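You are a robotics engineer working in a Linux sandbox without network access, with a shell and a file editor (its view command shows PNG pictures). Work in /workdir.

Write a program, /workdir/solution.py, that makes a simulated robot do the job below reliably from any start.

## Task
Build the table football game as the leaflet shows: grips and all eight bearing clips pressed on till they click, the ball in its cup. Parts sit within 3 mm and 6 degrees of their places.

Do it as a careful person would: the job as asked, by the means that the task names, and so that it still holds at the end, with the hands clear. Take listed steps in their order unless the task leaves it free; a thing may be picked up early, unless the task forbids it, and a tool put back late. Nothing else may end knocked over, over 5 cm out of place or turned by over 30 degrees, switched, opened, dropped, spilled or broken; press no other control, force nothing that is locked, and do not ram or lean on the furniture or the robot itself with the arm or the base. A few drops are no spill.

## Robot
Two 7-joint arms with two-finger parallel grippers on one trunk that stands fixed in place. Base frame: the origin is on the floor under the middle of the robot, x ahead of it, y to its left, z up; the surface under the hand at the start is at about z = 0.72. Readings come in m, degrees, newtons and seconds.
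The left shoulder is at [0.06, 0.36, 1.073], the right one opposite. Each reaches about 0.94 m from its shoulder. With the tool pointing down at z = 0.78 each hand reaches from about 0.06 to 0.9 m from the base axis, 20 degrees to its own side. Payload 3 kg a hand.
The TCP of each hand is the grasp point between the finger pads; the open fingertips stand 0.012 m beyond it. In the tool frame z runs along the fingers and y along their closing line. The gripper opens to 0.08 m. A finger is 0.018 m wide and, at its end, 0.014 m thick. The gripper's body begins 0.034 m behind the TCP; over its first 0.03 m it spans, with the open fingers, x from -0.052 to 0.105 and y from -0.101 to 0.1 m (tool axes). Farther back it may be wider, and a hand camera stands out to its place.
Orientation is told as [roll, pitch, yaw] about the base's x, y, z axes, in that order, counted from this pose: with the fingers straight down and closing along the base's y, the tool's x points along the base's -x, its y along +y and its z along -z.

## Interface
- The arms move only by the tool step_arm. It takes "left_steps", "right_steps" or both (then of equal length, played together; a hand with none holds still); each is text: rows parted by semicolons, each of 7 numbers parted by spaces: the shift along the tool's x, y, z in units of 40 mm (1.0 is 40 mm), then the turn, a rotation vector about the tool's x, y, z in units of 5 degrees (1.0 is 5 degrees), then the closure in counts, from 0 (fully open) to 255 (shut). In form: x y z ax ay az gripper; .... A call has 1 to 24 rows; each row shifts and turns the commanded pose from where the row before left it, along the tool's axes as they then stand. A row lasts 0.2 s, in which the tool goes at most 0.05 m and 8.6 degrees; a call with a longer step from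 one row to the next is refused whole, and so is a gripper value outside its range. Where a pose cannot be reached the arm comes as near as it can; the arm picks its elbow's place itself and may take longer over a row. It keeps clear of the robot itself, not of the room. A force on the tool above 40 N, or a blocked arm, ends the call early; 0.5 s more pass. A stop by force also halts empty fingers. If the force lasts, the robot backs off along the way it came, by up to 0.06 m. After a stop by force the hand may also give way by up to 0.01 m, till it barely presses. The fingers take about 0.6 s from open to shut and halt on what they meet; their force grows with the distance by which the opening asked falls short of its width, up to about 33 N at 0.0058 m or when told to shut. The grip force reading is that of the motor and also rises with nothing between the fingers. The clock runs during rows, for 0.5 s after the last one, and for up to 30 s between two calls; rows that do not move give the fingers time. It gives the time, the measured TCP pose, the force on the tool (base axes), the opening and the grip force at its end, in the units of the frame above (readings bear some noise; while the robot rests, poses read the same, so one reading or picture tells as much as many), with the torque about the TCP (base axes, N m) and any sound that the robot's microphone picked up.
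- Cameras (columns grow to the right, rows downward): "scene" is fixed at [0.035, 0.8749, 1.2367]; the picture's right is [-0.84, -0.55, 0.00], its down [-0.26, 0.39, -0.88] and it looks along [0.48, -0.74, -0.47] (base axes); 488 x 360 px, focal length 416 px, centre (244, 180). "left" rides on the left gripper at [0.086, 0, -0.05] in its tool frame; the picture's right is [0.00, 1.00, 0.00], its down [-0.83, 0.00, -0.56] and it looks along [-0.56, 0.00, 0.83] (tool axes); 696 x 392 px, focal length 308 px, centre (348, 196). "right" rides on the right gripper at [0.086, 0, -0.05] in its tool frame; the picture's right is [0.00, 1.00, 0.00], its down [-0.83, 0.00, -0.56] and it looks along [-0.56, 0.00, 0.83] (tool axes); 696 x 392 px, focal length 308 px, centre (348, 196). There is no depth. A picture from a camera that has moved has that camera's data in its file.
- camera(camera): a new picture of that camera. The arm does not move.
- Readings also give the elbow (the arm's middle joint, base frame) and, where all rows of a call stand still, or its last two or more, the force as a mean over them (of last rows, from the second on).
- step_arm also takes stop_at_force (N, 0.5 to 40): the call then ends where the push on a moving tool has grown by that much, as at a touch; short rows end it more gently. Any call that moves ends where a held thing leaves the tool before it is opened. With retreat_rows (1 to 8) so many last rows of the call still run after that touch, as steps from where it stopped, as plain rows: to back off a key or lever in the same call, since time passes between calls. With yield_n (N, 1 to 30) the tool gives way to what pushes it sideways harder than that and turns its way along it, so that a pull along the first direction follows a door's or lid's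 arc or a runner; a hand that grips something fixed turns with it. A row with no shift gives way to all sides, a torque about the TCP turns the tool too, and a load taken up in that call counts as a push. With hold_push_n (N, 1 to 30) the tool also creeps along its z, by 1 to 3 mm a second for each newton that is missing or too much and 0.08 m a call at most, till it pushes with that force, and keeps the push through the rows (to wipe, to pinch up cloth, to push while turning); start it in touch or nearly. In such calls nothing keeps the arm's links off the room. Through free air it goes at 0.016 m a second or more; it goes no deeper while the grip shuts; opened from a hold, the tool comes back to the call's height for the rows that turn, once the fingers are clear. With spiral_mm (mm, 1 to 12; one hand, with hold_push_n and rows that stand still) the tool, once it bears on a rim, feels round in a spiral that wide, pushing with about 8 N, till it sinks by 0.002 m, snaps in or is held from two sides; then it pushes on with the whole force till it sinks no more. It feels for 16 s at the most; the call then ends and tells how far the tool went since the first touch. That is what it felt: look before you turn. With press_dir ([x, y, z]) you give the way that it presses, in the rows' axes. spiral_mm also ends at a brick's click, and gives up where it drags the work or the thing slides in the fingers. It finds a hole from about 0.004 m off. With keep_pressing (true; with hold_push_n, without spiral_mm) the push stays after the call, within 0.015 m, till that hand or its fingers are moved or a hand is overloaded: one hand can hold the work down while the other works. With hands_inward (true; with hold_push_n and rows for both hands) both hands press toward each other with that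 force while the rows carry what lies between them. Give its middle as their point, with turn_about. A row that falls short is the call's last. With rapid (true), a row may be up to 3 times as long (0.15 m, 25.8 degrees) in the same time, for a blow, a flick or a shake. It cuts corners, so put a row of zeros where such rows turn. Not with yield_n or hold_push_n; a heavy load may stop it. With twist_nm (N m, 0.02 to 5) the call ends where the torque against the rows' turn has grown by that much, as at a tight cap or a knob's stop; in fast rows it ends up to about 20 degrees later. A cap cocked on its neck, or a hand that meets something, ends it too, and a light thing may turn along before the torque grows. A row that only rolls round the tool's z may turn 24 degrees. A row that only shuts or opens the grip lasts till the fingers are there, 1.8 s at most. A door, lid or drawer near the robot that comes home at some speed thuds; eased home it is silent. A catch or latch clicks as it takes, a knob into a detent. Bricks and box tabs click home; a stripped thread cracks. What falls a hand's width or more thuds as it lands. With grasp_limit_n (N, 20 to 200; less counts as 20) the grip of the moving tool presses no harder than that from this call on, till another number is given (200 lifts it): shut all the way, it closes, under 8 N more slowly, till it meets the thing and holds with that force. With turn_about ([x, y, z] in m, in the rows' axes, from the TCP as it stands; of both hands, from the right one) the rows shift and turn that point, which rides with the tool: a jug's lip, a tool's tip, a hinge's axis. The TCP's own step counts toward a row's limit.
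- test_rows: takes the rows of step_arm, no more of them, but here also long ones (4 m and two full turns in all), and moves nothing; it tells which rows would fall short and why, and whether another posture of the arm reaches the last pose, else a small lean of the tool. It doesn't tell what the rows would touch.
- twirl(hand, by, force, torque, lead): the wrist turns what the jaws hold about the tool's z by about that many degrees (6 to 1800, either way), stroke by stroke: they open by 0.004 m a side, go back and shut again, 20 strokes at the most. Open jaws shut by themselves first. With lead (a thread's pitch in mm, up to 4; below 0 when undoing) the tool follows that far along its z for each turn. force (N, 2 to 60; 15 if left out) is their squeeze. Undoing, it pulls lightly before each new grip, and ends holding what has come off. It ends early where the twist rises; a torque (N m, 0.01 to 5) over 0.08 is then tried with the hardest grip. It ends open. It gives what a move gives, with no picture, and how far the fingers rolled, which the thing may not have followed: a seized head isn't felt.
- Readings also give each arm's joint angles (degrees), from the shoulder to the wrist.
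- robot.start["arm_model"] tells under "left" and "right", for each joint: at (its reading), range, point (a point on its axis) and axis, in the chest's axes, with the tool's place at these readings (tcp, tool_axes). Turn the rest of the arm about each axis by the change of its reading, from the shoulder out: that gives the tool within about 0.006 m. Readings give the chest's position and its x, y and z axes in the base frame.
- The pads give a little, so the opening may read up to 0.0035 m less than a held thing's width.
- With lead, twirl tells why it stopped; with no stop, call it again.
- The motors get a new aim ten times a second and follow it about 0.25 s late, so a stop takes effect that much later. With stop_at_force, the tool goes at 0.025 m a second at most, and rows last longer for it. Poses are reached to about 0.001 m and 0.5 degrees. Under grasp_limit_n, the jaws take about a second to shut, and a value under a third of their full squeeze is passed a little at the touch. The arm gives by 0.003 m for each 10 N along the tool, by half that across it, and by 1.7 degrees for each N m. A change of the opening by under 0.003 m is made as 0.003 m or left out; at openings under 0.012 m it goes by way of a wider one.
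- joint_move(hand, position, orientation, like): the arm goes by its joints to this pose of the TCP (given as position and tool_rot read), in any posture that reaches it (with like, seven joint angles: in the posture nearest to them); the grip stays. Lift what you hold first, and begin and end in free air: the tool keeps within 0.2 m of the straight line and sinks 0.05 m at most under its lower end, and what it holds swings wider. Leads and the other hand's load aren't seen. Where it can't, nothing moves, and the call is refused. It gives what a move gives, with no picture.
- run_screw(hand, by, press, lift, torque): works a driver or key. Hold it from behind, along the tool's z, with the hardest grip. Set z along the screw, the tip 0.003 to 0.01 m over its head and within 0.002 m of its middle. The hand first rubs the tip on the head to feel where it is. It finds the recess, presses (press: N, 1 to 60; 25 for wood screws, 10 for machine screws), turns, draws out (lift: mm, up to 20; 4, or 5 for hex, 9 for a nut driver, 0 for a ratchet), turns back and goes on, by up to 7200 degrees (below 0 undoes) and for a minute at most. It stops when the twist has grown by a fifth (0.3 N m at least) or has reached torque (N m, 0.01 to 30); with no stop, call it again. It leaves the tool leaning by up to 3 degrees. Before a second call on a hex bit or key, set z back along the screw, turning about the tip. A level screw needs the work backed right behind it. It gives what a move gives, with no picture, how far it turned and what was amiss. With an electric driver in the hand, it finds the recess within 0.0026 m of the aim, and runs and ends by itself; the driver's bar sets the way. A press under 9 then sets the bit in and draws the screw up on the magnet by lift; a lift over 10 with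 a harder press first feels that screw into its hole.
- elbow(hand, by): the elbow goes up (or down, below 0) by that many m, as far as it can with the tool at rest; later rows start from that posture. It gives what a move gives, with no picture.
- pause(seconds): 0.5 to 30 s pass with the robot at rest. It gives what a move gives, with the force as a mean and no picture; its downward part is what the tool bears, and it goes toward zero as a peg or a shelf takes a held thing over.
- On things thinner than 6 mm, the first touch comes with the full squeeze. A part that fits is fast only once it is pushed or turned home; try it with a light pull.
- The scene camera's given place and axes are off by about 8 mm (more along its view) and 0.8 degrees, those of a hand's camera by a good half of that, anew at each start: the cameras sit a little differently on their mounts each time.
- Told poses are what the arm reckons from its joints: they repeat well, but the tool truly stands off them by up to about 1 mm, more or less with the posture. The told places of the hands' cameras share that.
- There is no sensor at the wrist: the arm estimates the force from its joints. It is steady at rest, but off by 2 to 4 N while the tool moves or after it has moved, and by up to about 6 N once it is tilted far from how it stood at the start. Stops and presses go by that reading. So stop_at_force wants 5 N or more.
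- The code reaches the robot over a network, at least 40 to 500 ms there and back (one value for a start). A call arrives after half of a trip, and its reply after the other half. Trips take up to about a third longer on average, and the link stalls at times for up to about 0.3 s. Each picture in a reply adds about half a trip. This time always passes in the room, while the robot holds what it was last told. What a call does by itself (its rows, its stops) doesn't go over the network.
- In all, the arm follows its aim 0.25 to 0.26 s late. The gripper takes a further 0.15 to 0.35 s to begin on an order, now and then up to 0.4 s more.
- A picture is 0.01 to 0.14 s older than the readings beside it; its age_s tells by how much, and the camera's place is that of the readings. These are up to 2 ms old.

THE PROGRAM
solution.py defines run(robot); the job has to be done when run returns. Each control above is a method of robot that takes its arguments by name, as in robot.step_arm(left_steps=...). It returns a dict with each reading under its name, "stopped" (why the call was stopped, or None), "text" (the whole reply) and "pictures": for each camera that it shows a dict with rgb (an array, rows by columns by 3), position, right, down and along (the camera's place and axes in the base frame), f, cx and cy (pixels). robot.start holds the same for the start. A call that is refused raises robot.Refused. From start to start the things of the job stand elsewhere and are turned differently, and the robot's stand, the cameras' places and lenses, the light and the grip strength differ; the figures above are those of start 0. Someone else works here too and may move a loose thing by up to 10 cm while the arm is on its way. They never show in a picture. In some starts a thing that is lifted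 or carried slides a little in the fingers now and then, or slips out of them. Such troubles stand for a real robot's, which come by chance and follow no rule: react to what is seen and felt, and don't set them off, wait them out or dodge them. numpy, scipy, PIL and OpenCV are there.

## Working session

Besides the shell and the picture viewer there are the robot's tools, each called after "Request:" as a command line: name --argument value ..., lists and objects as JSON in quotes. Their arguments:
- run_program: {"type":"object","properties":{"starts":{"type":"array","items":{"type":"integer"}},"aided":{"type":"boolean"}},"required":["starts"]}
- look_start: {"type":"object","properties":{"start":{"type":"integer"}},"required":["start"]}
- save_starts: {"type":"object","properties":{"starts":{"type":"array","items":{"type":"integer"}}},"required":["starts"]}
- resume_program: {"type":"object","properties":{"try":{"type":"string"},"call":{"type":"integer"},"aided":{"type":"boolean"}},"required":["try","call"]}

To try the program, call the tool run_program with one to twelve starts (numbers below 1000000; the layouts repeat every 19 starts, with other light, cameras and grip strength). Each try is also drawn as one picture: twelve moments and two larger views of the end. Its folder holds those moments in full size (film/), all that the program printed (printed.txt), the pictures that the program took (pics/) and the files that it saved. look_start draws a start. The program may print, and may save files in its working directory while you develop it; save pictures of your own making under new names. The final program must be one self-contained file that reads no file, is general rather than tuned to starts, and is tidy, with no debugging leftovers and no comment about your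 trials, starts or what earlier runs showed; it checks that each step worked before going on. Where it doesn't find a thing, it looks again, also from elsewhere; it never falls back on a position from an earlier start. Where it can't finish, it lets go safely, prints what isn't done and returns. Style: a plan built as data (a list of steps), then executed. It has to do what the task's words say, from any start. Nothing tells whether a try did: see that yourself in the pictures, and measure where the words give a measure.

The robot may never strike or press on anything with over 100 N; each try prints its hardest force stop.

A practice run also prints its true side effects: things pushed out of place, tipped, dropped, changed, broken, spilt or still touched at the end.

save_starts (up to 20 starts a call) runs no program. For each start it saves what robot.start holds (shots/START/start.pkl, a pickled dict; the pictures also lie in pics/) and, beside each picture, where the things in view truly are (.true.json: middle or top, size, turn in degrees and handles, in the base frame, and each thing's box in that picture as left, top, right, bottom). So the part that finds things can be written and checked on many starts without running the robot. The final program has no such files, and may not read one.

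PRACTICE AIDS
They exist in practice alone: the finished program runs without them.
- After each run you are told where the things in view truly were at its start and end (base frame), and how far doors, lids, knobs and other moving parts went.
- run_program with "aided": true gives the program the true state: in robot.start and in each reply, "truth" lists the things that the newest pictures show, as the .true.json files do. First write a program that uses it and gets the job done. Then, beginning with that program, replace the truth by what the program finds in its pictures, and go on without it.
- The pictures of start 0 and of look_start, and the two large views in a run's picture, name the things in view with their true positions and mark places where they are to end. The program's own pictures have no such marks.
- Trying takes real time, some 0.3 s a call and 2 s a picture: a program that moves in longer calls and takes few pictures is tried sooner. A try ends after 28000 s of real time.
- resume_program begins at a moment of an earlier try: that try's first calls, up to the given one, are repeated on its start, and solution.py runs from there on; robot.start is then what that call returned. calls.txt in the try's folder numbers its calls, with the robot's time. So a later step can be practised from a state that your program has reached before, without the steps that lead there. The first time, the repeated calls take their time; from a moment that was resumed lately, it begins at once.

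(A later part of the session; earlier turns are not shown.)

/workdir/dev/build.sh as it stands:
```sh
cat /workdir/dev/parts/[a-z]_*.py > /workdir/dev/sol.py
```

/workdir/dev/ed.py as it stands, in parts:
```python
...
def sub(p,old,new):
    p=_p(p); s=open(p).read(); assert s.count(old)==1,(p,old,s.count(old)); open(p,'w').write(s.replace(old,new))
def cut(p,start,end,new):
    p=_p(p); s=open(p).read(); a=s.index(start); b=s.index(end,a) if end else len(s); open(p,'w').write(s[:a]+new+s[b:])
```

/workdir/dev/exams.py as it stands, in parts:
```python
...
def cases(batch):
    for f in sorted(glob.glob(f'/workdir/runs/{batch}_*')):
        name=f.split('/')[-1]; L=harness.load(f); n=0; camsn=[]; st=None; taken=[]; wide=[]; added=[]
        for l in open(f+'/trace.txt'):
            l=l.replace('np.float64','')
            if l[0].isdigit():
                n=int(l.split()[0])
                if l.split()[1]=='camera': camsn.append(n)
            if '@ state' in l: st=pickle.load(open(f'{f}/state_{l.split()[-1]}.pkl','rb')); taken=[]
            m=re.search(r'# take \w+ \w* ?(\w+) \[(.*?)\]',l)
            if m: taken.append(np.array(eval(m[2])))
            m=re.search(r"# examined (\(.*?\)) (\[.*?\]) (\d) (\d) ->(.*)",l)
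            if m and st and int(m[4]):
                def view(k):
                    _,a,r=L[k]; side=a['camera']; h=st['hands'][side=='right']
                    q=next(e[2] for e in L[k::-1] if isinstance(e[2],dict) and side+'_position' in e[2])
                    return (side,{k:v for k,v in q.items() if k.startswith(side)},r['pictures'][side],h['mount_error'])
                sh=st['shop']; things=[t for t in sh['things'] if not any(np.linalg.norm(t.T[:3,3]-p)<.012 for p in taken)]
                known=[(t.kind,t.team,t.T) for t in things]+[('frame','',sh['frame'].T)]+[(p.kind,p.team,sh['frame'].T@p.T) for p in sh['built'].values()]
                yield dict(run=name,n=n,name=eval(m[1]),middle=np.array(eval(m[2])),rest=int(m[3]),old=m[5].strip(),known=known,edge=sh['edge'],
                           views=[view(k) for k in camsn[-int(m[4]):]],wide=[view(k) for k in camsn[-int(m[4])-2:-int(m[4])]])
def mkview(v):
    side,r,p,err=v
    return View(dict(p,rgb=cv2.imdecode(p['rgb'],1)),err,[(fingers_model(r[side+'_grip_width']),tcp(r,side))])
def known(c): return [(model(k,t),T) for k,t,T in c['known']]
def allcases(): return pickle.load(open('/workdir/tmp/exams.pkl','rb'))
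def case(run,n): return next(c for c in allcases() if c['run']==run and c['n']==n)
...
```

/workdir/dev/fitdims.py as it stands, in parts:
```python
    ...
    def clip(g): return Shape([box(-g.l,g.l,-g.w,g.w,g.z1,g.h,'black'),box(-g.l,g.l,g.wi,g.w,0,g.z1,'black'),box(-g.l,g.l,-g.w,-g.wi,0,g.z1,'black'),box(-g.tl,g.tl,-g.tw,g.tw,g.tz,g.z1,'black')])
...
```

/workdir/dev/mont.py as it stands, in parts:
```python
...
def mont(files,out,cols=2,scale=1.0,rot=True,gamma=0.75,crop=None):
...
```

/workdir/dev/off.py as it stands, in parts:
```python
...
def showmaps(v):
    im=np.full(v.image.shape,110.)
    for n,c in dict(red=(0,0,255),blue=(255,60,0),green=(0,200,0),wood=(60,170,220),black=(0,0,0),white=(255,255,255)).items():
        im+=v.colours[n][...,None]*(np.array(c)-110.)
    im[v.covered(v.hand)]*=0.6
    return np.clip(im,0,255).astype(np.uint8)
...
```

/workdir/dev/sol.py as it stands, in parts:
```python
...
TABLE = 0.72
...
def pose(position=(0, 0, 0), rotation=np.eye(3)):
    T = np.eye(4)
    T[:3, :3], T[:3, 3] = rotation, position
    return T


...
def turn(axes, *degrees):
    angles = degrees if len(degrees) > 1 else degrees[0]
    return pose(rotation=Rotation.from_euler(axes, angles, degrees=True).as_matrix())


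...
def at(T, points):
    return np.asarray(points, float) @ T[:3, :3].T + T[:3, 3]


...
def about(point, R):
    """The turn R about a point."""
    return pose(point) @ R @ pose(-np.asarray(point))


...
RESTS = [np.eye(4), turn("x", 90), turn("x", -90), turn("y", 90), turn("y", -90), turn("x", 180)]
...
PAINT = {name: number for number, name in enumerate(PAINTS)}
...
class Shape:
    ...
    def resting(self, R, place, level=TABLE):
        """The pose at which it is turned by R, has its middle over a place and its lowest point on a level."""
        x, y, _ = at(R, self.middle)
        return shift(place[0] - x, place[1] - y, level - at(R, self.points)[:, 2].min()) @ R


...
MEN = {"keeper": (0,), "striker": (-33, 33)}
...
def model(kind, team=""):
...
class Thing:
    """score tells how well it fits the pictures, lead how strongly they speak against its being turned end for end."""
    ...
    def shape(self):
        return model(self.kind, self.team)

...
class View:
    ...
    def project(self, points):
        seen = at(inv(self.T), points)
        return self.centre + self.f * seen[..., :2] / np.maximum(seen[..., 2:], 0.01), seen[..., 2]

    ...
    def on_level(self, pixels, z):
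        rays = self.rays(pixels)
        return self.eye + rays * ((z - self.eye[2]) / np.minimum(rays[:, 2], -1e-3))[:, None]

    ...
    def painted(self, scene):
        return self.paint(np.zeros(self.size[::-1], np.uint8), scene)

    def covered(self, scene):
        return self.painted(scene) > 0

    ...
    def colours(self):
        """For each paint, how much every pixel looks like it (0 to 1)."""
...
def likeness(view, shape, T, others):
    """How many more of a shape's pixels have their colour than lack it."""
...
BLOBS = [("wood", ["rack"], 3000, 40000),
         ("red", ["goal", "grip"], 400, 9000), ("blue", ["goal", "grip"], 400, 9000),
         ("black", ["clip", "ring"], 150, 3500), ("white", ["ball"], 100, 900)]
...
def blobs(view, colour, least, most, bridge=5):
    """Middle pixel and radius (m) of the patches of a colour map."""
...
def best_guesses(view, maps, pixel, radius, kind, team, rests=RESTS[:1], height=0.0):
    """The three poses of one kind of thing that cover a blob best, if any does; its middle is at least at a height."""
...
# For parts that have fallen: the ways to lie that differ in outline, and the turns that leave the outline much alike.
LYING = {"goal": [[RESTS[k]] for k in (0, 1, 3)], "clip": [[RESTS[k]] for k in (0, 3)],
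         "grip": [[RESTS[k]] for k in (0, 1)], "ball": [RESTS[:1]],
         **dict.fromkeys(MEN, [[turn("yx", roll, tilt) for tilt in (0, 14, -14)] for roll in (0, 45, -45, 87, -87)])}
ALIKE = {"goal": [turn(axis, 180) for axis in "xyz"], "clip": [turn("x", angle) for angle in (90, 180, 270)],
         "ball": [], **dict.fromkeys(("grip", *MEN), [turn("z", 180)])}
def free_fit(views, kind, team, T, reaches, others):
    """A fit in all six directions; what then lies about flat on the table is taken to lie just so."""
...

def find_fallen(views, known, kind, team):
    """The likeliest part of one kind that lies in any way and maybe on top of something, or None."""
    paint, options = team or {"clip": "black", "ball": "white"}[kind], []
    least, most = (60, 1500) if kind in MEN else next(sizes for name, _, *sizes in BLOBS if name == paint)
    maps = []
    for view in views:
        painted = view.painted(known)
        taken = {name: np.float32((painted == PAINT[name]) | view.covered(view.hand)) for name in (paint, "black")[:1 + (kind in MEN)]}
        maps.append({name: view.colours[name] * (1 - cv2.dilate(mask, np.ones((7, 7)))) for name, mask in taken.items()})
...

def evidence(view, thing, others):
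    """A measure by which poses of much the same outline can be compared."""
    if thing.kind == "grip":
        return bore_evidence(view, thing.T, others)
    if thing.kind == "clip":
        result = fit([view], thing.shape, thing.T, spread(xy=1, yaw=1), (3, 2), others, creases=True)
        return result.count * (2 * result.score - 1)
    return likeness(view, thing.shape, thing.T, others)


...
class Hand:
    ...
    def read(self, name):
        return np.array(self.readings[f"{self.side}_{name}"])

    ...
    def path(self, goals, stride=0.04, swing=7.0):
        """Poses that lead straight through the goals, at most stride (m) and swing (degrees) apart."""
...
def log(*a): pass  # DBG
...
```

```bash
cd /workdir; export OMP_NUM_THREADS=1 OPENBLAS_NUM_THREADS=1; cat dev/mont.py; python - <<'EOF'
import sys; sys.path.insert(0,'dev')
from exams import *
C=allcases()
for c in C:
    if c['name'][0]!='clip': print(c['run'][4:],c['n'],c['name'],np.round(c['middle']*1000).astype(int),c['rest'],len(c['views']),c['old'][:130])
EOF
```

```text
import cv2,numpy as np,sys,glob
def mont(files,out,cols=2,scale=1.0,rot=True,gamma=0.75,crop=None):
    ims=[]
    for f in files:
        im=cv2.imread(f) if isinstance(f,str) else f
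        if rot: im=im[::-1,::-1]
        if crop: im=im[crop[1]:crop[3],crop[0]:crop[2]]
        im=(255*(im/255.)**gamma).astype(np.uint8)
        im=cv2.resize(im,None,fx=scale,fy=scale,interpolation=cv2.INTER_CUBIC)
        if isinstance(f,str): cv2.putText(im,f.split('/')[-1],(5,15),0,0.5,(0,255,255),1)
        ims.append(im)
    H=max(i.shape[0] for i in ims);W=max(i.shape[1] for i in ims)
    ims=[cv2.copyMakeBorder(i,0,H-i.shape[0],0,W-i.shape[1],0) for i in ims]
    while len(ims)%cols: ims.append(ims[0]*0)
    cv2.imwrite(out,np.vstack([np.hstack(ims[i:i+cols]) for i in range(0,len(ims),cols)]))
if __name__=='__main__':
    mont(sys.argv[4:],sys.argv[1],int(sys.argv[2]),float(sys.argv[3]))
start0 202 ('goal', 'blue') [404 314 726] 1 4 
start0 218 ('goal', 'blue') [408 314 744] 0 4 
start0 252 ('goal', 'blue') [405 315 736] 4 4 [0.4093, 0.3245, 0.7415] 2 0.5733 1519.3682 | blue goal true[-5.3, -9.5, -5.5] tilt90 h33
start0 268 ('goal', 'blue') [430 309 744] 0 4 [0.4046, 0.3154, 0.7365] 4 0.5446 680.8828 | blue goal true[-0.6, -0.4, -0.5] tilt90 h33
start0 309 ('goal', 'blue') [453 337 724] 0 4 [0.4472, 0.3431, 0.7365] 3 0.8969 4433.5938 | blue goal true[-0.2, -0.1, -0.5] tilt90 h33
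start0 341 ('goal', 'blue') [400 280 736] 3 4 [0.4008, 0.2798, 0.7365] 3 0.8311 2125.3945 | blue goal true[0.2, 0.2, -0.5] tilt90 h33
start0 373 ('goal', 'blue') [380 320 744] 0 4 [0.381, 0.3199, 0.7438] 0 0.9252 6305.342 | blue goal true[0.0, 1.1, 0.2] tilt0 h48
start0 411 ('goal', 'blue') [393 297 744] 0 4 [0.3937, 0.2977, 0.7438] 0 0.8508 6155.49 | blue goal true[0.3, 0.3, 0.2] tilt0 h48
start0 468 ('striker', 'red') [540 -31 794] 0 4 
start0 475 ('ball', '') [576 -85 730] 0 2 
start0 498 ('striker', 'red') [530 -64 779] 0 4 [0.5285, -0.0638, 0.7796] 0 0.7894 602.5471 | striker rod true[1.0, 0.1, -0.5] tilt112 h161
start1 212 ('goal', 'red') [465 -47 760] 5 4 [0.4644, -0.0475, 0.7602] 5 0.7823 2411.0547 | red goal true[0.6, -0.5, -0.2] tilt180 h48
start1 244 ('goal', 'red') [ 500 -350  744] 5 4 [0.4992, -0.3491, 0.7438] 5 0.9763 9130.224 | red goal true[0.8, 0.1, 0.2] tilt180 h48
start1 276 ('goal', 'red') [ 430 -330  737] 3 4 [0.4295, -0.3302, 0.7365] 3 0.8703 3188.6523 | red goal true[0.5, 0.2, -0.5] tilt90 h33
start1 308 ('goal', 'red') [ 500 -360  736] 3 4 [0.4995, -0.3589, 0.7365] 3 0.7745 4388.635 | red goal true[0.5, -0.1, -0.5] tilt90 h33
start1 343 ('goal', 'red') [ 500 -360  748] 0 4 [0.4996, -0.3583, 0.7438] 0 0.8529 7894.3945 | red goal true[0.4, -0.7, 0.2] tilt0 h48
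start1 429 ('keeper', 'red') [ 543 -443  731] 3 4 [0.5437, -0.4429, 0.7308] 3 0.7112 592.71436 | keeper rod true[0.0, -0.6, -0.4] tilt93 h50
start1 444 ('grip', 'red') [ 502 -552  730] 0 4 [0.5023, -0.5514, 0.73] 0 0.9589 139.5673 | rod grip true[0.7, -0.6, 0.0] tilt90 h20
start1 506 ('keeper', 'red') [ 640 -425  775] 3 4 [0.6396, -0.4241, 0.7752] 0 0.7143 749.08826 | keeper rod true[-0.5, 0.0, 0.2] tilt90 h64
start1 528 ('keeper', 'red') [ 641 -424  774] 0 4 [0.6406, -0.4241, 0.7752] 0 0.7881 730.2191 | keeper rod true[0.4, 0.0, -0.2] tilt90 h64
start1 615 ('keeper', 'blue') [682 183 780] 0 4 [0.6823, 0.1835, 0.7805] 0 0.854 749.84875 | keeper rod true[2.0, 0.4, 0.7] tilt90 h63
start12 299 ('ball', '') [400 388 730] 0 4 [0.3994, 0.3889, 0.7299] 0 0.9615 inf | game ball true[0.6, 0.1, 0.1] tilt1 h20
start12 456 ('ball', '') [400 389 730] 0 4 [0.3993, 0.389, 0.7299] 0 0.9859 inf | game ball true[0.7, -0.0, 0.1] tilt1 h20
start12 657 ('keeper', 'red') [547   2 792] 0 4 [0.5468, 0.0021, 0.7926] 0 0.764 787.3905 | keeper rod true[-0.0, 1.0, -0.4] tilt89 h63
start12 754 ('striker', 'red') [465 -81 795] 0 4 [0.4643, -0.081, 0.795] 0 0.855 731.41675 | striker rod true[1.1, -0.2, 0.3] tilt119 h187
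start13 249 ('goal', 'blue') [624 146 725] 1 4 [0.6184, 0.1479, 0.7365] 4 0.7789 5822.0967 | blue goal true[-1.4, 1.1, -0.5] tilt90 h33
start13 292 ('goal', 'blue') [540 160 736] 4 4 [0.5486, 0.154, 0.7365] 4 0.8083 7453.963 | blue goal true[-1.6, 1.0, -0.5] tilt90 h33
start13 324 ('goal', 'blue') [620 290 747] 0 4 [0.612, 0.2979, 0.7438] 0 0.8658 9442.947 | blue goal true[-1.0, 0.1, 0.2] tilt0 h48
start13 415 ('striker', 'blue') [682 305 782] 0 4 [0.6809, 0.3048, 0.7807] 0 0.7019 871.001 | striker rod true[-2.1, 0.1, -0.3] tilt90 h63
start14 150 ('goal', 'red') [513 -44 742] 3 4 [0.5101, -0.0495, 0.7525] 4 0.9114 3449.5117 | red goal true[-0.1, 0.5, -0.5] tilt90 h33
start14 239 ('goal', 'blue') [674  85 724] 1 4 [0.6717, 0.0882, 0.7332] 4 0.5778 462.07812 | blue goal true[0.3, -1.2, 2.8] tilt90 h33
start14 353 ('grip', 'blue') [693  91 730] 0 4 
start14 379 ('goal', 'blue') [669  60 744] 0 4 [0.6739, 0.0857, 0.7365] 4 0.8192 4547.422 | blue goal true[0.1, 1.3, -0.5] tilt90 h33
start17 238 ('goal', 'red') [ 742 -336  744] 0 4 
start17 346 ('grip', 'red') [ 773 -193  730] 0 4 [0.8426, 0.0072, 0.7495] 0 0.5651 0.0 | bearing clip true[-75.6, -179.2, -20.5] tilt0 h18
start17 420 ('goal', 'red') [852 -17 733] 2 1 
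start17 653 ('goal', 'red') [ 752 -298  744] 0 4 
start17 669 ('grip', 'red') [ 782 -199  730] 0 4 
start17 932 ('goal', 'blue') [504 -51 753] 4 4 [0.5033, -0.0511, 0.7535] 4 0.6238 6991.4756 | blue goal true[0.7, 1.1, -1.5] tilt90 h33
start18 166 ('goal', 'blue') [822  -4 743] 4 3 [0.8236, -0.0035, 0.7432] 4 0.8871 2467.0107 | blue goal true[0.4, -0.5, -0.2] tilt108 h46
start18 216 ('goal', 'blue') [805   3 742] 2 4 
start18 226 ('grip', 'blue') [848 -16 730] 0 2 [0.9127, -0.047, 0.7966] 0 0.5111 340.9144 | blue goal true[-88.7, 43.0, -53.6] tilt108 h46
start18 276 ('goal', 'blue') [823  -5 743] 4 3 
start18 294 ('goal', 'blue') [823  -4 743] 4 3 [0.8255, -0.0029, 0.7313] 3 0.5419 1786.3105 | blue goal true[-1.5, -1.1, 11.7] tilt108 h46
start18 366 ('goal', 'blue') [823  -5 742] 4 3 
start18 384 ('goal', 'blue') [823  -4 744] 4 3 [0.8238, -0.0036, 0.7433] 4 0.9191 3584.375 | blue goal true[0.2, -0.4, -0.3] tilt108 h46
start18 426 ('goal', 'blue') [822  -4 743] 4 3 
start18 476 ('goal', 'blue') [823  -4 744] 4 3 [0.8238, -0.0037, 0.7433] 4 0.9122 3605.1836 | blue goal true[0.2, -0.3, -0.3] tilt108 h46
start18 508 ('goal', 'blue') [ 570 -360  736] 4 4 [0.5624, -0.3523, 0.7365] 4 0.9929 10301.232 | blue goal true[0.6, 0.3, -0.5] tilt90 h33
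start18 540 ('goal', 'blue') [ 589 -220  745] 3 4 [0.5972, -0.216, 0.7453] 4 0.9926 5558.4023 | blue goal true[0.8, -0.0, -0.3] tilt113 h49
start18 566 ('grip', 'blue') [ 581 -225  730] 0 4 
start18 592 ('ball', '') [ 600 -219  730] 0 4 
start18 630 ('grip', 'blue') [ 585 -202  730] 0 4 
start18 684 ('goal', 'blue') [ 583 -218  763] 0 4 [0.5972, -0.2161, 0.7451] 4 0.9901 3046.4922 | blue goal true[0.8, 0.1, -0.1] tilt113 h49
start18 716 ('goal', 'blue') [ 560 -360  736] 4 4 [0.5683, -0.7152, 0.7411] 1 0.7464 29.931076 | rod grip true[65.7, 329.2, -11.1] tilt90 h20
start18 770 ('grip', 'blue') [ 551 -374  730] 0 4 
start18 796 ('goal', 'blue') [ 542 -324  744] 0 4 
start18 860 ('goal', 'blue') [ 558 -358  730] 1 4 [0.5607, -0.3604, 0.7365] 4 0.9871 12205.031 | blue goal true[0.3, -0.6, -0.5] tilt90 h33
start18 892 ('goal', 'blue') [ 560 -360  748] 0 4 [0.559, -0.344, 0.7438] 0 0.9451 10623.424 | blue goal true[0.0, -0.0, 0.2] tilt0 h48
start18 1003 ('keeper', 'blue') [735 235 790] 0 4 [0.7358, 0.2354, 0.7895] 0 0.825 658.4717 | keeper rod true[1.5, 0.1, -0.0] tilt97 h95
start18 1133 ('ball', '') [585 136 730] 0 1 
start2 183 ('goal', 'red') [488 -41 753] 3 4 [0.4887, -0.0408, 0.7526] 3 0.9548 3995.7783 | red goal true[-0.7, -1.2, -0.6] tilt90 h33
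start2 215 ('goal', 'red') [ 550 -460  736] 3 4 [0.5509, -0.4594, 0.7365] 3 0.8255 5737.674 | red goal true[0.1, -0.6, -0.5] tilt90 h33
start2 247 ('goal', 'red') [ 480 -260  748] 0 4 [0.481, -0.2641, 0.7438] 0 0.8867 8051.506 | red goal true[0.0, -0.9, 0.2] tilt0 h48
start2 313 ('ball', '') [731 377 730] 0 4 
start2 339 ('grip', 'blue') [730 324 730] 0 4 [0.8517, 0.2003, 0.7376] 0 0.6251 0.0 | blue goal true[-18.7, 20.7, -1.6] tilt90 h33
start2 380 ('goal', 'blue') [829 218 745] 0 4 [0.8322, 0.2215, 0.7365] 3 0.7515 2606.912 | blue goal true[0.8, -0.5, -0.5] tilt90 h33
start2 430 ('goal', 'blue') [820 300 736] 3 4 [0.8168, 0.2988, 0.7365] 3 0.7604 4873.865 | blue goal true[0.2, 0.2, -0.5] tilt90 h33
start2 495 ('keeper', 'red') [492 -49 804] 0 4 [0.4918, -0.0493, 0.8049] 0 0.7959 656.98047 | keeper rod true[-0.3, -0.5, -0.2] tilt89 h66
start3 155 ('goal', 'blue') [635 -20 753] 4 4 
start3 177 ('goal', 'blue') [634 -20 753] 4 4 [0.6259, -0.0215, 0.7438] 0 0.6573 336.76758 | blue goal true[8.1, 1.5, 8.2] tilt90 h33
start3 208 ('goal', 'blue') [634 -22 723] 3 4 
start3 252 ('goal', 'blue') [635 -21 753] 4 4 [0.626, -0.0218, 0.7438] 0 0.6428 420.42944 | blue goal true[8.0, 1.8, 8.2] tilt90 h33
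start3 347 ('goal', 'blue') [634 -20 752] 4 4 [0.626, -0.0218, 0.7438] 0 0.6524 348.23828 | blue goal true[8.0, 1.8, 8.2] tilt90 h33
start3 426 ('goal', 'blue') [634 -20 752] 4 4 
start3 648 ('goal', 'blue') [635 -20 754] 4 4 
start3 769 ('goal', 'blue') [634 -21 753] 4 4 
start3 845 ('goal', 'blue') [634 -20 752] 4 4 
start3 971 ('goal', 'blue') [634 -20 754] 4 4 
start3 1129 ('striker', 'blue') [556 -12 785] 0 4 [0.5556, -0.0127, 0.7863] 0 0.7911 488.18604 | striker rod true[0.1, 0.6, -0.7] tilt76 h125
start3 1152 ('goal', 'blue') [614 -20 744] 0 4 
start4 982 ('keeper', 'red') [492 -50 786] 0 4 [0.492, -0.0504, 0.7875] 0 0.8141 609.15125 | keeper rod true[0.4, 0.8, 0.1] tilt68 h162
start6 220 ('goal', 'red') [ 724 -112  736] 3 4 [0.7248, -0.1115, 0.7365] 3 0.7934 3651.5771 | red goal true[0.2, -0.5, -0.5] tilt90 h33
start6 252 ('goal', 'red') [ 540 -360  736] 3 4 [0.5402, -0.3597, 0.7365] 3 0.8783 5157.3877 | red goal true[-0.2, -0.3, -0.5] tilt90 h33
start6 284 ('goal', 'red') [ 540 -360  747] 0 4 [0.5406, -0.3599, 0.7438] 0 0.9017 8398.401 | red goal true[0.4, -1.1, 0.2] tilt0 h48
start6 337 ('goal', 'red') [ 570 -320  744] 0 4 [0.5689, -0.3202, 0.7438] 0 0.7646 7765.6523 | red goal true[0.1, 0.2, 0.2] tilt0 h48
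start6 478 ('striker', 'red') [641  39 812] 0 4 
start6 1019 ('striker', 'red') [641  39 812] 0 4 
start6 1231 ('striker', 'red') [660  32 784] 0 4 [0.6586, 0.0312, 0.786] 0 0.7321 682.7678 | striker rod true[1.1, 0.5, -0.6] tilt69 h154
start6 1287 ('striker', 'blue') [638 231 764] 0 4 [0.6382, 0.2311, 0.7643] 0 0.7941 568.1587 | striker rod true[0.3, 0.0, -0.4] tilt106 h128
start6 1315 ('striker', 'blue') [692 395 775] 0 4 [0.6897, 0.395, 0.7748] 0 0.5757 873.86804 | striker rod true[-1.1, 0.0, -0.5] tilt90 h63
start6 1349 ('ball', '') [398 -29 730] 0 2 
```

```bash
cd /workdir; export OMP_NUM_THREADS=1 OPENBLAS_NUM_THREADS=1; python - <<'EOF'
import sys; sys.path.insert(0,'dev')
from exams import *
ims=[]
for run,n in (('022_start0',202),('022_start3',155),('022_start18',276)):
    c=case(run,n)
    for v in map(mkview,c['views'][:3]):
        p=v.project(c['middle'])[0].astype(int); x0,y0=np.clip(p-100,0,v.size-200)
        ims.append(v.image[y0:y0+200,x0:x0+200,::-1].astype(np.uint8)); ims.append(showmaps(v)[y0:y0+200,x0:x0+200])
mont(ims,'tmp/m.png',6,1.1)
EOF
```

```text
(no output)
```

View /workdir/tmp/m.png

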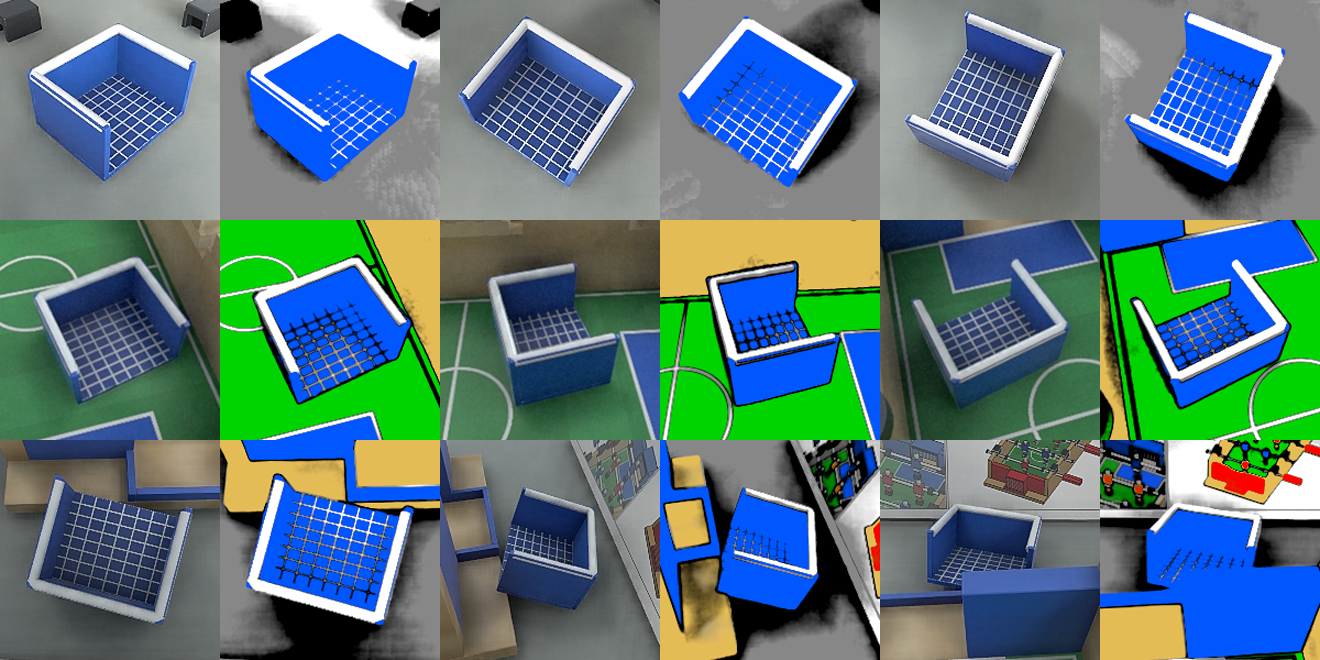

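```bash
cd /workdir; export OMP_NUM_THREADS=1 OPENBLAS_NUM_THREADS=1; python - <<'EOF'
import re
s=open('dev/exams.py').read()
s=s.replace("old=m[5].strip(),","old=m[5].strip(),truth=list({(t['name'],tuple(t['centre'])):t for k in camsn[-int(m[4])-2:] for t in (L[k][2].get('truth') or []) if isinstance(t,dict)}.values()),")
open('dev/exams.py','w').write(s)
EOF
python dev/exams.py 022; python - <<'EOF'
import sys; sys.path.insert(0,'/workdir/dev')
from exams import *
c=case('022_start0',202)
for t in c['truth'][:30]: print({k:v for k,v in t.items() if k not in('box',)})
EOF
```

```text
211
{'name': 'table football frame', 'centre': [0.498, 0.045, 0.763], 'size': [0.201, 0.346, 0.086], 'yaw': -91.0, 'tilt': 0, 'foot_top_z': [0.72, 0.806]}
{'name': 'keeper rod', 'centre': [0.54, -0.338, 0.763], 'size': [0.063, 0.013, 0.272], 'yaw': 90.0, 'tilt': 90, 'foot_top_z': [0.732, 0.795]}
{'name': 'striker rod', 'centre': [0.6, -0.338, 0.763], 'size': [0.063, 0.013, 0.272], 'yaw': -90.0, 'tilt': 90, 'foot_top_z': [0.732, 0.795]}
{'name': 'red goal', 'centre': [0.346, 0.044, 0.757], 'size': [0.058, 0.033, 0.048], 'yaw': 89.0, 'tilt': 0, 'foot_top_z': [0.733, 0.781]}
{'name': 'striker rod', 'centre': [0.54, 0.358, 0.763], 'size': [0.063, 0.013, 0.272], 'yaw': 90.0, 'tilt': 90, 'foot_top_z': [0.732, 0.795]}
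{'name': 'keeper rod', 'centre': [0.6, 0.358, 0.763], 'size': [0.063, 0.013, 0.272], 'yaw': 180.0, 'tilt': 90, 'foot_top_z': [0.732, 0.795]}
{'name': 'blue goal', 'centre': [0.404, 0.315, 0.736], 'size': [0.058, 0.033, 0.048], 'yaw': 155.0, 'tilt': 90, 'foot_top_z': [0.72, 0.753]}
{'name': 'game ball', 'centre': [0.695, 0.374, 0.73], 'size': [0.02, 0.02, 0.02], 'yaw': 124.0, 'tilt': 0, 'foot_top_z': [0.72, 0.74]}
{'name': 'rod grip', 'centre': [0.448, -0.315, 0.73], 'size': [0.02, 0.02, 0.056], 'yaw': 137.0, 'tilt': 90, 'foot_top_z': [0.72, 0.74]}
{'name': 'rod grip', 'centre': [0.32, -0.267, 0.73], 'size': [0.02, 0.02, 0.056], 'yaw': 157.0, 'tilt': 90, 'foot_top_z': [0.72, 0.74]}
{'name': 'bearing clip', 'centre': [0.428, -0.203, 0.729], 'size': [0.019, 0.026, 0.018], 'yaw': -38.0, 'tilt': 0, 'foot_top_z': [0.72, 0.738]}
{'name': 'bearing clip', 'centre': [0.396, -0.283, 0.729], 'size': [0.019, 0.026, 0.018], 'yaw': -104.0, 'tilt': 0, 'foot_top_z': [0.72, 0.738]}
{'name': 'bearing clip', 'centre': [0.488, -0.389, 0.729], 'size': [0.019, 0.026, 0.018], 'yaw': -61.0, 'tilt': 0, 'foot_top_z': [0.72, 0.738]}
{'name': 'rod grip', 'centre': [0.321, -0.18, 0.73], 'size': [0.02, 0.02, 0.056], 'yaw': 2.0, 'tilt': 90, 'foot_top_z': [0.72, 0.74]}
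{'name': 'rod grip', 'centre': [0.427, 0.448, 0.73], 'size': [0.02, 0.02, 0.056], 'yaw': -55.0, 'tilt': 90, 'foot_top_z': [0.72, 0.74]}
{'name': 'bearing clip', 'centre': [0.587, 0.15, 0.729], 'size': [0.019, 0.026, 0.018], 'yaw': -113.0, 'tilt': 90, 'foot_top_z': [0.72, 0.739]}
```

```bash
cd /workdir; export OMP_NUM_THREADS=1 OPENBLAS_NUM_THREADS=1; cp -r dev/parts dev/parts_v023; cat dev/ed.py; python - <<'EOF'
import sys; sys.path.insert(0,'/workdir/dev')
from ed import *
cut('d','def find_fallen','def evidence','''def find_fallen(views, known, kind, team, guess=None):
    """The likeliest part of one kind that lies in any way and maybe on top of something, or None; near a guess if there is one."""
    paint, options = team or {"clip": "black", "ball": "white"}[kind], []
    least, most = (60, 1500) if kind in MEN else next(sizes for name, _, *sizes in BLOBS if name == paint)
    maps = [{name: unexplained(view, known, name) for name in (paint, "black")[:1 + (kind in MEN)]} for view in views]
    heights = TABLE + np.arange(0.005, 0.11, 0.002)

    def near(points):
        return not guess or np.linalg.norm(points - guess.middle, axis=-1).min() < 0.015 + 0.4 * np.ptp(guess.shape.points)

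    for view, own in zip(views, maps):
        for pixel, radius in blobs(view, own[paint], least, most):
            ray = np.vstack([view.on_level(pixel, height) for height in heights])
            if not near(ray) or any(np.linalg.norm(ray - thing.middle, axis=1).min() < max(radius, 0.05 * (kind in MEN))
                                    and thing.score > 0.8 for thing in options):
                continue
            votes = sum(cv2.remap(cv2.GaussianBlur(other[paint], (0, 0), 0.5 * radius * view.f / view.project(ray[0])[1]),
                                  np.float32(witness.project(ray)[0][None]), None, cv2.INTER_LINEAR)[0]
                        for witness, other in zip(views, maps) if witness is not view)
            if np.max(votes) > 0.2:
                options += [free_fit(views, kind, team, T, (12, 8, 5, 3), known)
                            for rests, height in product(LYING[kind], (0, heights[votes.argmax()]))
                            for T in best_guesses(view, own, pixel, radius, kind, team, rests, height)[:1]]
    if guess:
        options.append(free_fit(views, kind, team, guess.T, (8, 5, 3), known))
    log('fallen options', sorted((round(float(t.score), 2) for t in options), reverse=True)[:8], len(options))  # DBG
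    best = max((thing for thing in options if near(thing.middle)), key=lambda thing: thing.score, default=None)
    if not best or best.score < 0.4:
        return None
    options = [best] + [free_fit(views, kind, team, best.T @ about(best.shape.middle, R), (5, 3), known) for R in ALIKE[kind]]
    weights = [sum(evidence(view, thing, known) for view in views) for thing in options]
    log('alike', [(t.rest, round(float(t.score), 2), round(float(w))) for t, w in zip(options, weights)])  # DBG
    best = options[np.argmax(weights)]
    best.lead = max(weights) - sorted([-np.inf, *weights])[-2]
    return best if best.score > 0.5 else None


def unexplained(view, known, paint):
    """A paint's colour map without the lines of a goal's net; undecided where the known scene has that paint too."""
    taken = cv2.dilate(np.float32((view.painted(known) == PAINT[paint]) | view.covered(view.hand)), np.ones((7, 7)))
    return np.minimum(cv2.morphologyEx(view.colours[paint], cv2.MORPH_CLOSE, np.ones((5, 5))), 1 - 0.7 * taken)


''')
sub('d','''LYING = {"goal": [[RESTS[k]] for k in (0, 1, 3)],''','''LYING = {"goal": [[RESTS[k], turn("z", 180) @ RESTS[k]] for k in (0, 1, 3, 4, 5)],''')
EOF
sh dev/build.sh
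cat > dev/t_exam.py <<'EOF'
import sys; sys.path.insert(0,'/workdir/dev')
from exams import *
import sol,multiprocessing as mp
cv2.setNumThreads(1)
NAMES={'goal':'goal','clip':'clip','grip':'grip','ball':'ball','keeper':'keeper','striker':'striker'}
def one(c):
    msgs=[]; sol.log=lambda *a: msgs.append(a)
    kind,team=c['name']; sh=model(kind,team)
    R=RESTS[c['rest']]; g=Thing(kind,team,sh.resting(R,c['middle'])); g.T=pose(c['middle']-g.middle)@g.T
    t0=time.process_time(); f=find_fallen([mkview(v) for v in c['views']],known(c),kind,team,g); dt=time.process_time()-t0
    tr=[t for t in c['truth'] if kind in t['name'] and (kind!='goal' or team in t['name'])]
    t=min(tr,key=lambda t:np.linalg.norm(t['centre']-c['middle']),default=None)
    d=np.linalg.norm(t['centre']-c['middle'])*1000 if t else 999
    s=f"{c['run'][4:]} {c['n']} {team} {kind} v{len(c['views'])} {dt:.0f}s truth {d:.0f}mm"+(f" tilt{t['tilt']} h{(t['foot_top_z'][1]-t['foot_top_z'][0])*1000:.0f}" if t and d<120 else '')
    err=None
    if f:
        m=at(f.T,(sh.points.min(0)+sh.points.max(0))/2); err=min([np.linalg.norm(m-t['centre'])*1000 for t in tr] or [999])
        w=[x for x in msgs if x[0]=='alike'][-1][1]
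        s+=f" -> rest{f.rest} tilt{np.degrees(np.arccos(np.clip(f.T[2,2],-1,1))):.0f} s{f.score:.2f} lead{f.lead:.0f} w{max(x[2] for x in w)} err{err:.1f}"
    else: s+=' -> None '+str(msgs[0][1][:3])
    return s,d,err
if __name__=='__main__':
    kinds=sys.argv[1].split(','); C=[c for c in allcases() if c['name'][0] in kinds]
    with mp.Pool(2) as p:
        for s,d,err in p.imap(one,C):
            bad=(err is None and d<40) or (err is not None and err>4)
            if bad or len(sys.argv)>2: print('!!' if bad else '  ',s,flush=True)
    print(len(C),'cases')
EOF
time python dev/t_exam.py goal all
```

```text
P='/workdir/dev/parts/'
import glob
def _p(p): return glob.glob(P+p+'_*.py')[0] if len(p)==1 else p
def sub(p,old,new):
    p=_p(p); s=open(p).read(); assert s.count(old)==1,(p,old,s.count(old)); open(p,'w').write(s.replace(old,new))
def cut(p,start,end,new):
    p=_p(p); s=open(p).read(); a=s.index(start); b=s.index(end,a) if end else len(s); open(p,'w').write(s[:a]+new+s[b:])
   start0 202 blue goal v4 8s truth 10mm tilt90 h33 -> rest4 tilt90 s0.87 lead8747 w29403 err0.7
   start0 218 blue goal v4 9s truth 9mm tilt90 h33 -> rest4 tilt90 s0.78 lead6480 w24356 err0.6
   start0 252 blue goal v4 3s truth 1mm tilt90 h33 -> rest4 tilt90 s0.90 lead7289 w26841 err0.6
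   start0 268 blue goal v4 3s truth 27mm tilt90 h33 -> rest4 tilt90 s0.84 lead6350 w24476 err0.7
   start0 309 blue goal v4 3s truth 15mm tilt90 h33 -> rest3 tilt90 s0.90 lead4436 w33045 err0.5
   start0 341 blue goal v4 3s truth 1mm tilt90 h33 -> rest3 tilt90 s0.83 lead2125 w28657 err0.6
   start0 373 blue goal v4 3s truth 1mm tilt0 h48 -> rest0 tilt0 s0.93 lead7224 w30794 err1.1
   start0 411 blue goal v4 3s truth 1mm tilt0 h48 -> rest0 tilt0 s0.85 lead7318 w30854 err0.4
   start1 212 red goal v4 11s truth 1mm tilt180 h48 -> rest5 tilt179 s0.78 lead2407 w21516 err0.8
   start1 244 red goal v4 3s truth 1mm tilt180 h48 -> rest5 tilt180 s0.98 lead9128 w22938 err0.8
   start1 276 red goal v4 3s truth 1mm tilt90 h33 -> rest3 tilt90 s0.87 lead3189 w10126 err0.7
   start1 308 red goal v4 10s truth 1mm tilt90 h33 -> rest3 tilt90 s0.77 lead4387 w17287 err0.7
   start1 343 red goal v4 3s truth 4mm tilt0 h48 -> rest0 tilt0 s0.85 lead7892 w26201 err0.8
   start13 249 blue goal v4 18s truth 14mm tilt90 h33 -> rest4 tilt90 s0.78 lead5824 w21096 err1.9
   start13 292 blue goal v4 4s truth 9mm tilt90 h33 -> rest4 tilt90 s0.81 lead7654 w25520 err1.9
   start13 324 blue goal v4 4s truth 12mm tilt0 h48 -> rest0 tilt0 s0.87 lead9438 w28890 err1.0
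   start14 150 red goal v4 10s truth 11mm tilt90 h33 -> rest4 tilt90 s0.92 lead3437 w15965 err0.7
   start14 239 blue goal v4 11s truth 12mm tilt90 h33 -> rest4 tilt90 s0.93 lead5510 w17336 err1.1
   start14 379 blue goal v4 8s truth 28mm tilt90 h33 -> rest4 tilt90 s0.82 lead4547 w12915 err1.4
   start17 238 red goal v4 0s truth 837mm -> None [0.04]
   start17 420 red goal v1 0s truth 917mm -> None [0.0]
   start17 653 red goal v4 0s truth 839mm -> None [0.0]
   start17 932 blue goal v4 18s truth 2mm tilt90 h33 -> rest4 tilt94 s0.52 lead2711 w9243 err1.8
!! start18 166 blue goal v3 16s truth 2mm tilt108 h46 -> rest5 tilt165 s0.67 lead87 w7829 err10.1
!! start18 216 blue goal v4 25s truth 20mm tilt108 h46 -> None [0.61, 0.61, 0.61]
   start18 276 blue goal v3 17s truth 1mm tilt108 h46 -> rest4 tilt108 s0.86 lead2581 w14535 err0.8
   start18 294 blue goal v3 16s truth 1mm tilt108 h46 -> rest4 tilt108 s0.89 lead2422 w14317 err0.8
   start18 366 blue goal v3 16s truth 1mm tilt108 h46 -> rest4 tilt108 s0.83 lead2539 w14462 err0.5
   start18 384 blue goal v3 8s truth 1mm tilt108 h46 -> rest4 tilt109 s0.92 lead4912 w23098 err0.5
!! start18 426 blue goal v3 16s truth 2mm tilt108 h46 -> rest0 tilt18 s0.77 lead19 w7793 err9.8
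   start18 476 blue goal v3 19s truth 1mm tilt108 h46 -> rest4 tilt108 s0.91 lead5061 w23463 err0.5
   start18 508 blue goal v4 4s truth 11mm tilt90 h33 -> rest4 tilt90 s0.99 lead11475 w33852 err0.9
   start18 540 blue goal v4 8s truth 10mm tilt113 h49 -> rest4 tilt113 s0.99 lead6761 w36794 err0.9
   start18 684 blue goal v4 5s truth 23mm tilt113 h49 -> rest4 tilt114 s0.99 lead6694 w31367 err0.8
   start18 716 blue goal v4 4s truth 2mm tilt90 h33 -> rest4 tilt90 s0.98 lead11387 w34208 err0.7
   start18 796 blue goal v4 7s truth 42mm tilt90 h33 -> rest4 tilt90 s0.99 lead9619 w33383 err0.9
   start18 860 blue goal v4 4s truth 8mm tilt90 h33 -> rest4 tilt90 s0.99 lead12198 w36479 err0.8
   start18 892 blue goal v4 6s truth 11mm tilt90 h33 -> rest0 tilt0 s0.94 lead10304 w34949 err0.2
   start2 183 red goal v4 4s truth 2mm tilt90 h33 -> rest3 tilt89 s0.95 lead3998 w12892 err1.5
   start2 215 red goal v4 3s truth 1mm tilt90 h33 -> rest3 tilt90 s0.83 lead5739 w19246 err0.8
   start2 247 red goal v4 5s truth 6mm tilt0 h48 -> rest0 tilt0 s0.89 lead8048 w26537 err0.9
   start2 380 blue goal v4 11s truth 10mm tilt90 h33 -> rest3 tilt90 s0.75 lead2641 w13984 err1.1
   start2 430 blue goal v4 13s truth 3mm tilt90 h33 -> rest3 tilt90 s0.76 lead4875 w22417 err0.6
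   start3 155 blue goal v4 16s truth 1mm tilt90 h33 -> rest4 tilt90 s0.81 lead5975 w15589 err0.9
   start3 177 blue goal v4 16s truth 1mm tilt90 h33 -> rest4 tilt90 s0.85 lead6049 w15705 err1.2
   start3 208 blue goal v4 23s truth 29mm tilt90 h33 -> rest4 tilt90 s0.85 lead6203 w17527 err1.0
   start3 252 blue goal v4 15s truth 1mm tilt90 h33 -> rest4 tilt90 s0.81 lead5915 w15673 err1.3
   start3 347 blue goal v4 14s truth 0mm tilt90 h33 -> rest4 tilt90 s0.84 lead6028 w15768 err1.2
   start3 426 blue goal v4 15s truth 1mm tilt90 h33 -> rest4 tilt90 s0.84 lead5979 w15581 err1.0
   start3 648 blue goal v4 13s truth 2mm tilt90 h33 -> rest4 tilt90 s0.89 lead5683 w13823 err1.2
   start3 769 blue goal v4 13s truth 1mm tilt90 h33 -> rest4 tilt90 s0.87 lead5713 w13753 err1.1
   start3 845 blue goal v4 18s truth 0mm tilt90 h33 -> rest4 tilt90 s0.84 lead6019 w15670 err0.9
   start3 971 blue goal v4 12s truth 2mm tilt90 h33 -> rest4 tilt90 s0.88 lead5704 w13692 err1.3
!! start3 1152 blue goal v4 31s truth 11mm tilt90 h33 -> None [0.79, 0.79, 0.79]
   start6 220 red goal v4 14s truth 1mm tilt90 h33 -> rest3 tilt90 s0.79 lead3650 w18757 err0.7
   start6 252 red goal v4 3s truth 1mm tilt90 h33 -> rest3 tilt90 s0.88 lead5155 w19516 err0.6
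   start6 284 red goal v4 6s truth 3mm tilt0 h48 -> rest0 tilt0 s0.90 lead8392 w24356 err1.2
   start6 337 red goal v4 15s truth 1mm tilt0 h48 -> rest0 tilt0 s0.76 lead7766 w26928 err0.3
58 cases
real	4m52.072s
user	9m29.515s
sys	0m0.324s
```

```bash
cd /workdir; export OMP_NUM_THREADS=1 OPENBLAS_NUM_THREADS=1; python - <<'EOF'
import sys; sys.path.insert(0,'/workdir/dev')
from ed import *
sub('d','''    best = max((thing for thing in options if near(thing.middle)), key=lambda thing: thing.score, default=None)
    if not best or best.score < 0.4:
        return None
''','''    options = [thing for thing in options if thing.score > 0.4 and near(thing.middle)]
    if not options:
        return None
    best = max(options, key=lambda thing: thing.score ** 2 * max(1, sum(likeness(view, thing.shape, thing.T, known) for view in views)))
''')
EOF
sh dev/build.sh; time python dev/t_exam.py goal;  time python dev/t_exam.py keeper,striker,grip,ball all
```

```text
!! start18 216 blue goal v4 33s truth 20mm tilt108 h46 -> rest3 tilt90 s0.51 lead663 w13878 err6.8
!! start3 1152 blue goal v4 35s truth 11mm tilt90 h33 -> rest4 tilt90 s0.69 lead1193 w2514 err9.1
58 cases
!! start0 468 red striker v4 59s truth 17mm tilt64 h178 -> None [0.49, 0.21, 0.21]
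   start0 475  ball v2 0s truth 155mm -> None [0.04]
   start0 498 red striker v4 55s truth 17mm tilt112 h161 -> rest0 tilt28 s0.79 lead603 w3528 err1.1
   start1 429 red keeper v4 40s truth 18mm tilt93 h50 -> rest3 tilt112 s0.70 lead428 w4312 err0.7
   start1 444 red grip v4 1s truth 1mm tilt90 h20 -> rest0 tilt0 s0.95 lead69 w34 err0.9
   start1 506 red keeper v4 38s truth 18mm tilt90 h64 -> rest0 tilt1 s0.71 lead755 w2420 err0.5
   start1 528 red keeper v4 33s truth 17mm tilt90 h64 -> rest0 tilt15 s0.78 lead731 w2693 err0.4
   start1 615 blue keeper v4 9s truth 17mm tilt90 h63 -> rest0 tilt9 s0.85 lead752 w2456 err2.2
   start12 299  ball v4 0s truth 1mm tilt1 h20 -> rest0 tilt0 s0.94 leadinf w0 err0.8
   start12 456  ball v4 0s truth 0mm tilt1 h20 -> rest0 tilt0 s0.97 leadinf w0 err0.3
   start12 657 red keeper v4 23s truth 17mm tilt89 h63 -> rest0 tilt35 s0.76 lead787 w2770 err1.1
   start12 754 red striker v4 29s truth 17mm tilt119 h187 -> rest0 tilt29 s0.85 lead737 w3811 err1.2
   start13 415 blue striker v4 47s truth 18mm tilt90 h63 -> rest0 tilt6 s0.70 lead854 w3695 err1.1
   start14 353 blue grip v4 4s truth 142mm -> None [0.41, 0.37, 0.37]
   start17 346 red grip v4 0s truth 297mm -> None [0.0]
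   start17 669 red grip v4 0s truth 306mm -> None [0.0]
   start18 226 blue grip v2 1s truth 420mm -> None [0.49, 0.45, 0.28]
   start18 566 blue grip v4 3s truth 83mm tilt90 h20 -> None [0.36, 0.33, 0.31]
   start18 592  ball v4 0s truth 252mm -> None [0.37]
   start18 630 blue grip v4 3s truth 105mm tilt90 h20 -> None [0.29, 0.28, 0.26]
   start18 770 blue grip v4 4s truth 84mm tilt90 h20 -> None [0.42, 0.42, 0.37]
   start18 1003 blue keeper v4 5s truth 17mm tilt97 h96 -> rest0 tilt16 s0.83 lead659 w2825 err1.5
   start18 1133  ball v1 0s truth 1mm tilt97 h24 -> rest0 tilt0 s0.86 leadinf w0 err1.8
   start2 313  ball v4 0s truth 158mm -> None [0.09]
   start2 339 blue grip v4 0s truth 213mm -> None [0.34]
   start2 495 red keeper v4 21s truth 18mm tilt89 h66 -> rest0 tilt18 s0.80 lead653 w2226 err0.6
   start3 1129 blue striker v4 63s truth 18mm tilt76 h125 -> rest0 tilt23 s0.80 lead493 w3327 err1.1
   start4 982 red keeper v4 10s truth 17mm tilt68 h162 -> rest0 tilt23 s0.81 lead611 w2183 err0.9
Still running in the background as job /tmp/bash_jobs.1000/010ad217c449 (pid 6976).
real	5m24.912s
user	10m35.496s
sys	0m0.524s
```

```bash
cd /workdir; export OMP_NUM_THREADS=1 OPENBLAS_NUM_THREADS=1; time python dev/t_exam.py clip all > tmp/clipexam.txt; grep -v "err[0-3]\.[0-9]$" tmp/clipexam.txt | cut -c1-120 | grep -v "None" ; grep -c None tmp/clipexam.txt; grep '!!.*None' tmp/clipexam.txt; grep "err[0-3]\.[0-9]$" tmp/clipexam.txt | awk '{print $(NF-3),$(NF-2),$(NF-1)}' | tr '\n' ';'
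```

```text
!! start0 112  clip v1 0s truth 509mm -> rest5 tilt175 s0.55 lead6 w-6 err502.8
!! start0 144  clip v4 4s truth 386mm -> rest1 tilt90 s0.74 lead8 w156 err386.6
!! start1 705  clip v4 5s truth 566mm -> rest0 tilt0 s0.75 lead328 w412 err565.1
!! start1 737  clip v4 4s truth 159mm -> rest0 tilt0 s0.72 lead250 w426 err160.8
!! start11 668  clip v4 4s truth 153mm -> rest2 tilt90 s0.91 lead119 w411 err152.7
!! start11 700  clip v4 5s truth 91mm tilt0 h18 -> rest0 tilt0 s0.72 lead241 w379 err89.9
!! start11 726  clip v4 4s truth 92mm tilt0 h18 -> rest0 tilt0 s0.65 lead218 w333 err89.8
!! start13 562  clip v4 3s truth 99mm tilt180 h18 -> rest1 tilt90 s0.91 lead101 w345 err98.3
!! start13 592  clip v4 5s truth 253mm -> rest3 tilt93 s0.51 lead3 w-103 err253.2
!! start13 755  clip v4 5s truth 365mm -> rest1 tilt90 s0.87 lead118 w342 err363.7
!! start13 771  clip v4 5s truth 365mm -> rest1 tilt90 s0.85 lead92 w334 err363.7
!! start13 787  clip v4 5s truth 364mm -> rest1 tilt90 s0.85 lead120 w345 err363.6
!! start13 803  clip v4 4s truth 254mm -> rest1 tilt90 s0.85 lead286 w455 err253.8
!! start13 829  clip v4 5s truth 253mm -> rest1 tilt90 s0.89 lead283 w462 err254.0
!! start13 845  clip v4 5s truth 253mm -> rest1 tilt90 s0.82 lead304 w460 err253.9
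!! start13 877  clip v4 5s truth 304mm -> rest2 tilt90 s0.90 lead279 w416 err305.5
!! start13 935  clip v4 2s truth 339mm -> rest0 tilt0 s0.92 lead253 w498 err337.8
!! start13 961  clip v4 5s truth 305mm -> rest2 tilt90 s0.93 lead305 w432 err305.5
!! start13 977  clip v4 5s truth 305mm -> rest2 tilt90 s0.95 lead305 w433 err305.5
!! start13 1023  clip v4 4s truth 306mm -> rest2 tilt90 s0.85 lead268 w398 err305.3
!! start13 1049  clip v4 5s truth 305mm -> rest2 tilt90 s0.94 lead183 w453 err305.6
!! start13 1091  clip v4 2s truth 246mm -> rest0 tilt0 s0.83 lead243 w482 err246.2
!! start13 1174  clip v4 2s truth 999mm -> rest5 tilt180 s0.87 lead143 w249 err999.0
!! start13 1200  clip v4 3s truth 999mm -> rest5 tilt180 s0.91 lead166 w241 err999.0
!! start13 1255  clip v1 0s truth 999mm -> rest3 tilt102 s0.87 lead13 w33 err999.0
!! start13 1344  clip v4 3s truth 999mm -> rest5 tilt180 s0.91 lead93 w309 err999.0
!! start14 284  clip v4 2s truth 118mm tilt0 h18 -> rest0 tilt0 s0.86 lead300 w424 err117.5
!! start18 1129  clip v4 5s truth 132mm -> rest2 tilt90 s0.87 lead96 w291 err132.1
!! start18 1165  clip v4 4s truth 160mm -> rest1 tilt90 s0.82 lead207 w449 err161.4
!! start18 1191  clip v4 4s truth 162mm -> rest1 tilt90 s0.87 lead179 w411 err161.5
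!! start18 1207  clip v4 4s truth 162mm -> rest1 tilt90 s0.90 lead199 w407 err161.3
!! start18 1270  clip v4 4s truth 5mm tilt90 h19 -> rest3 tilt88 s0.62 lead133 w-6 err4.3
!! start18 1314  clip v4 1s truth 162mm -> rest3 tilt94 s0.60 lead6 w-53 err161.9
!! start18 1382  clip v4 2s truth 197mm -> rest0 tilt0 s0.85 lead303 w465 err198.3
!! start4 392  clip v4 3s truth 162mm -> rest0 tilt0 s0.79 lead208 w472 err140.9
!! start4 917  clip v1 0s truth 393mm -> rest0 tilt0 s0.51 lead12 w1 err394.3
119 cases
65
!! start17 717  clip v4 0s truth 21mm tilt0 h18 -> None [0.08]
!! start3 574  clip v4 3s truth 27mm tilt0 h18 -> None [0.26, 0.26, 0.22]
!! start4 889  clip v4 2s truth 14mm tilt0 h18 -> None [0.15, 0.13, 0.13]
s0.80 lead118 w246;s0.95 lead315 w479;s0.93 lead221 w452;s0.87 lead319 w533;s0.97 lead333 w599;s0.94 lead334 w535;s0.91 lead153 w473;s0.96 lead381 w554;s0.93 lead385 w580;s0.86 lead244 w487;s0.68 lead146 w225;s0.95 lead66 w190;s0.79 lead92 w95;s0.98 lead129 w449;s0.77 lead154 w369;s0.98 lead194 w521;s0.97 lead123 w492;s0.85 lead164 w370;
real	3m51.391s
user	4m27.980s
sys	0m0.975s
```

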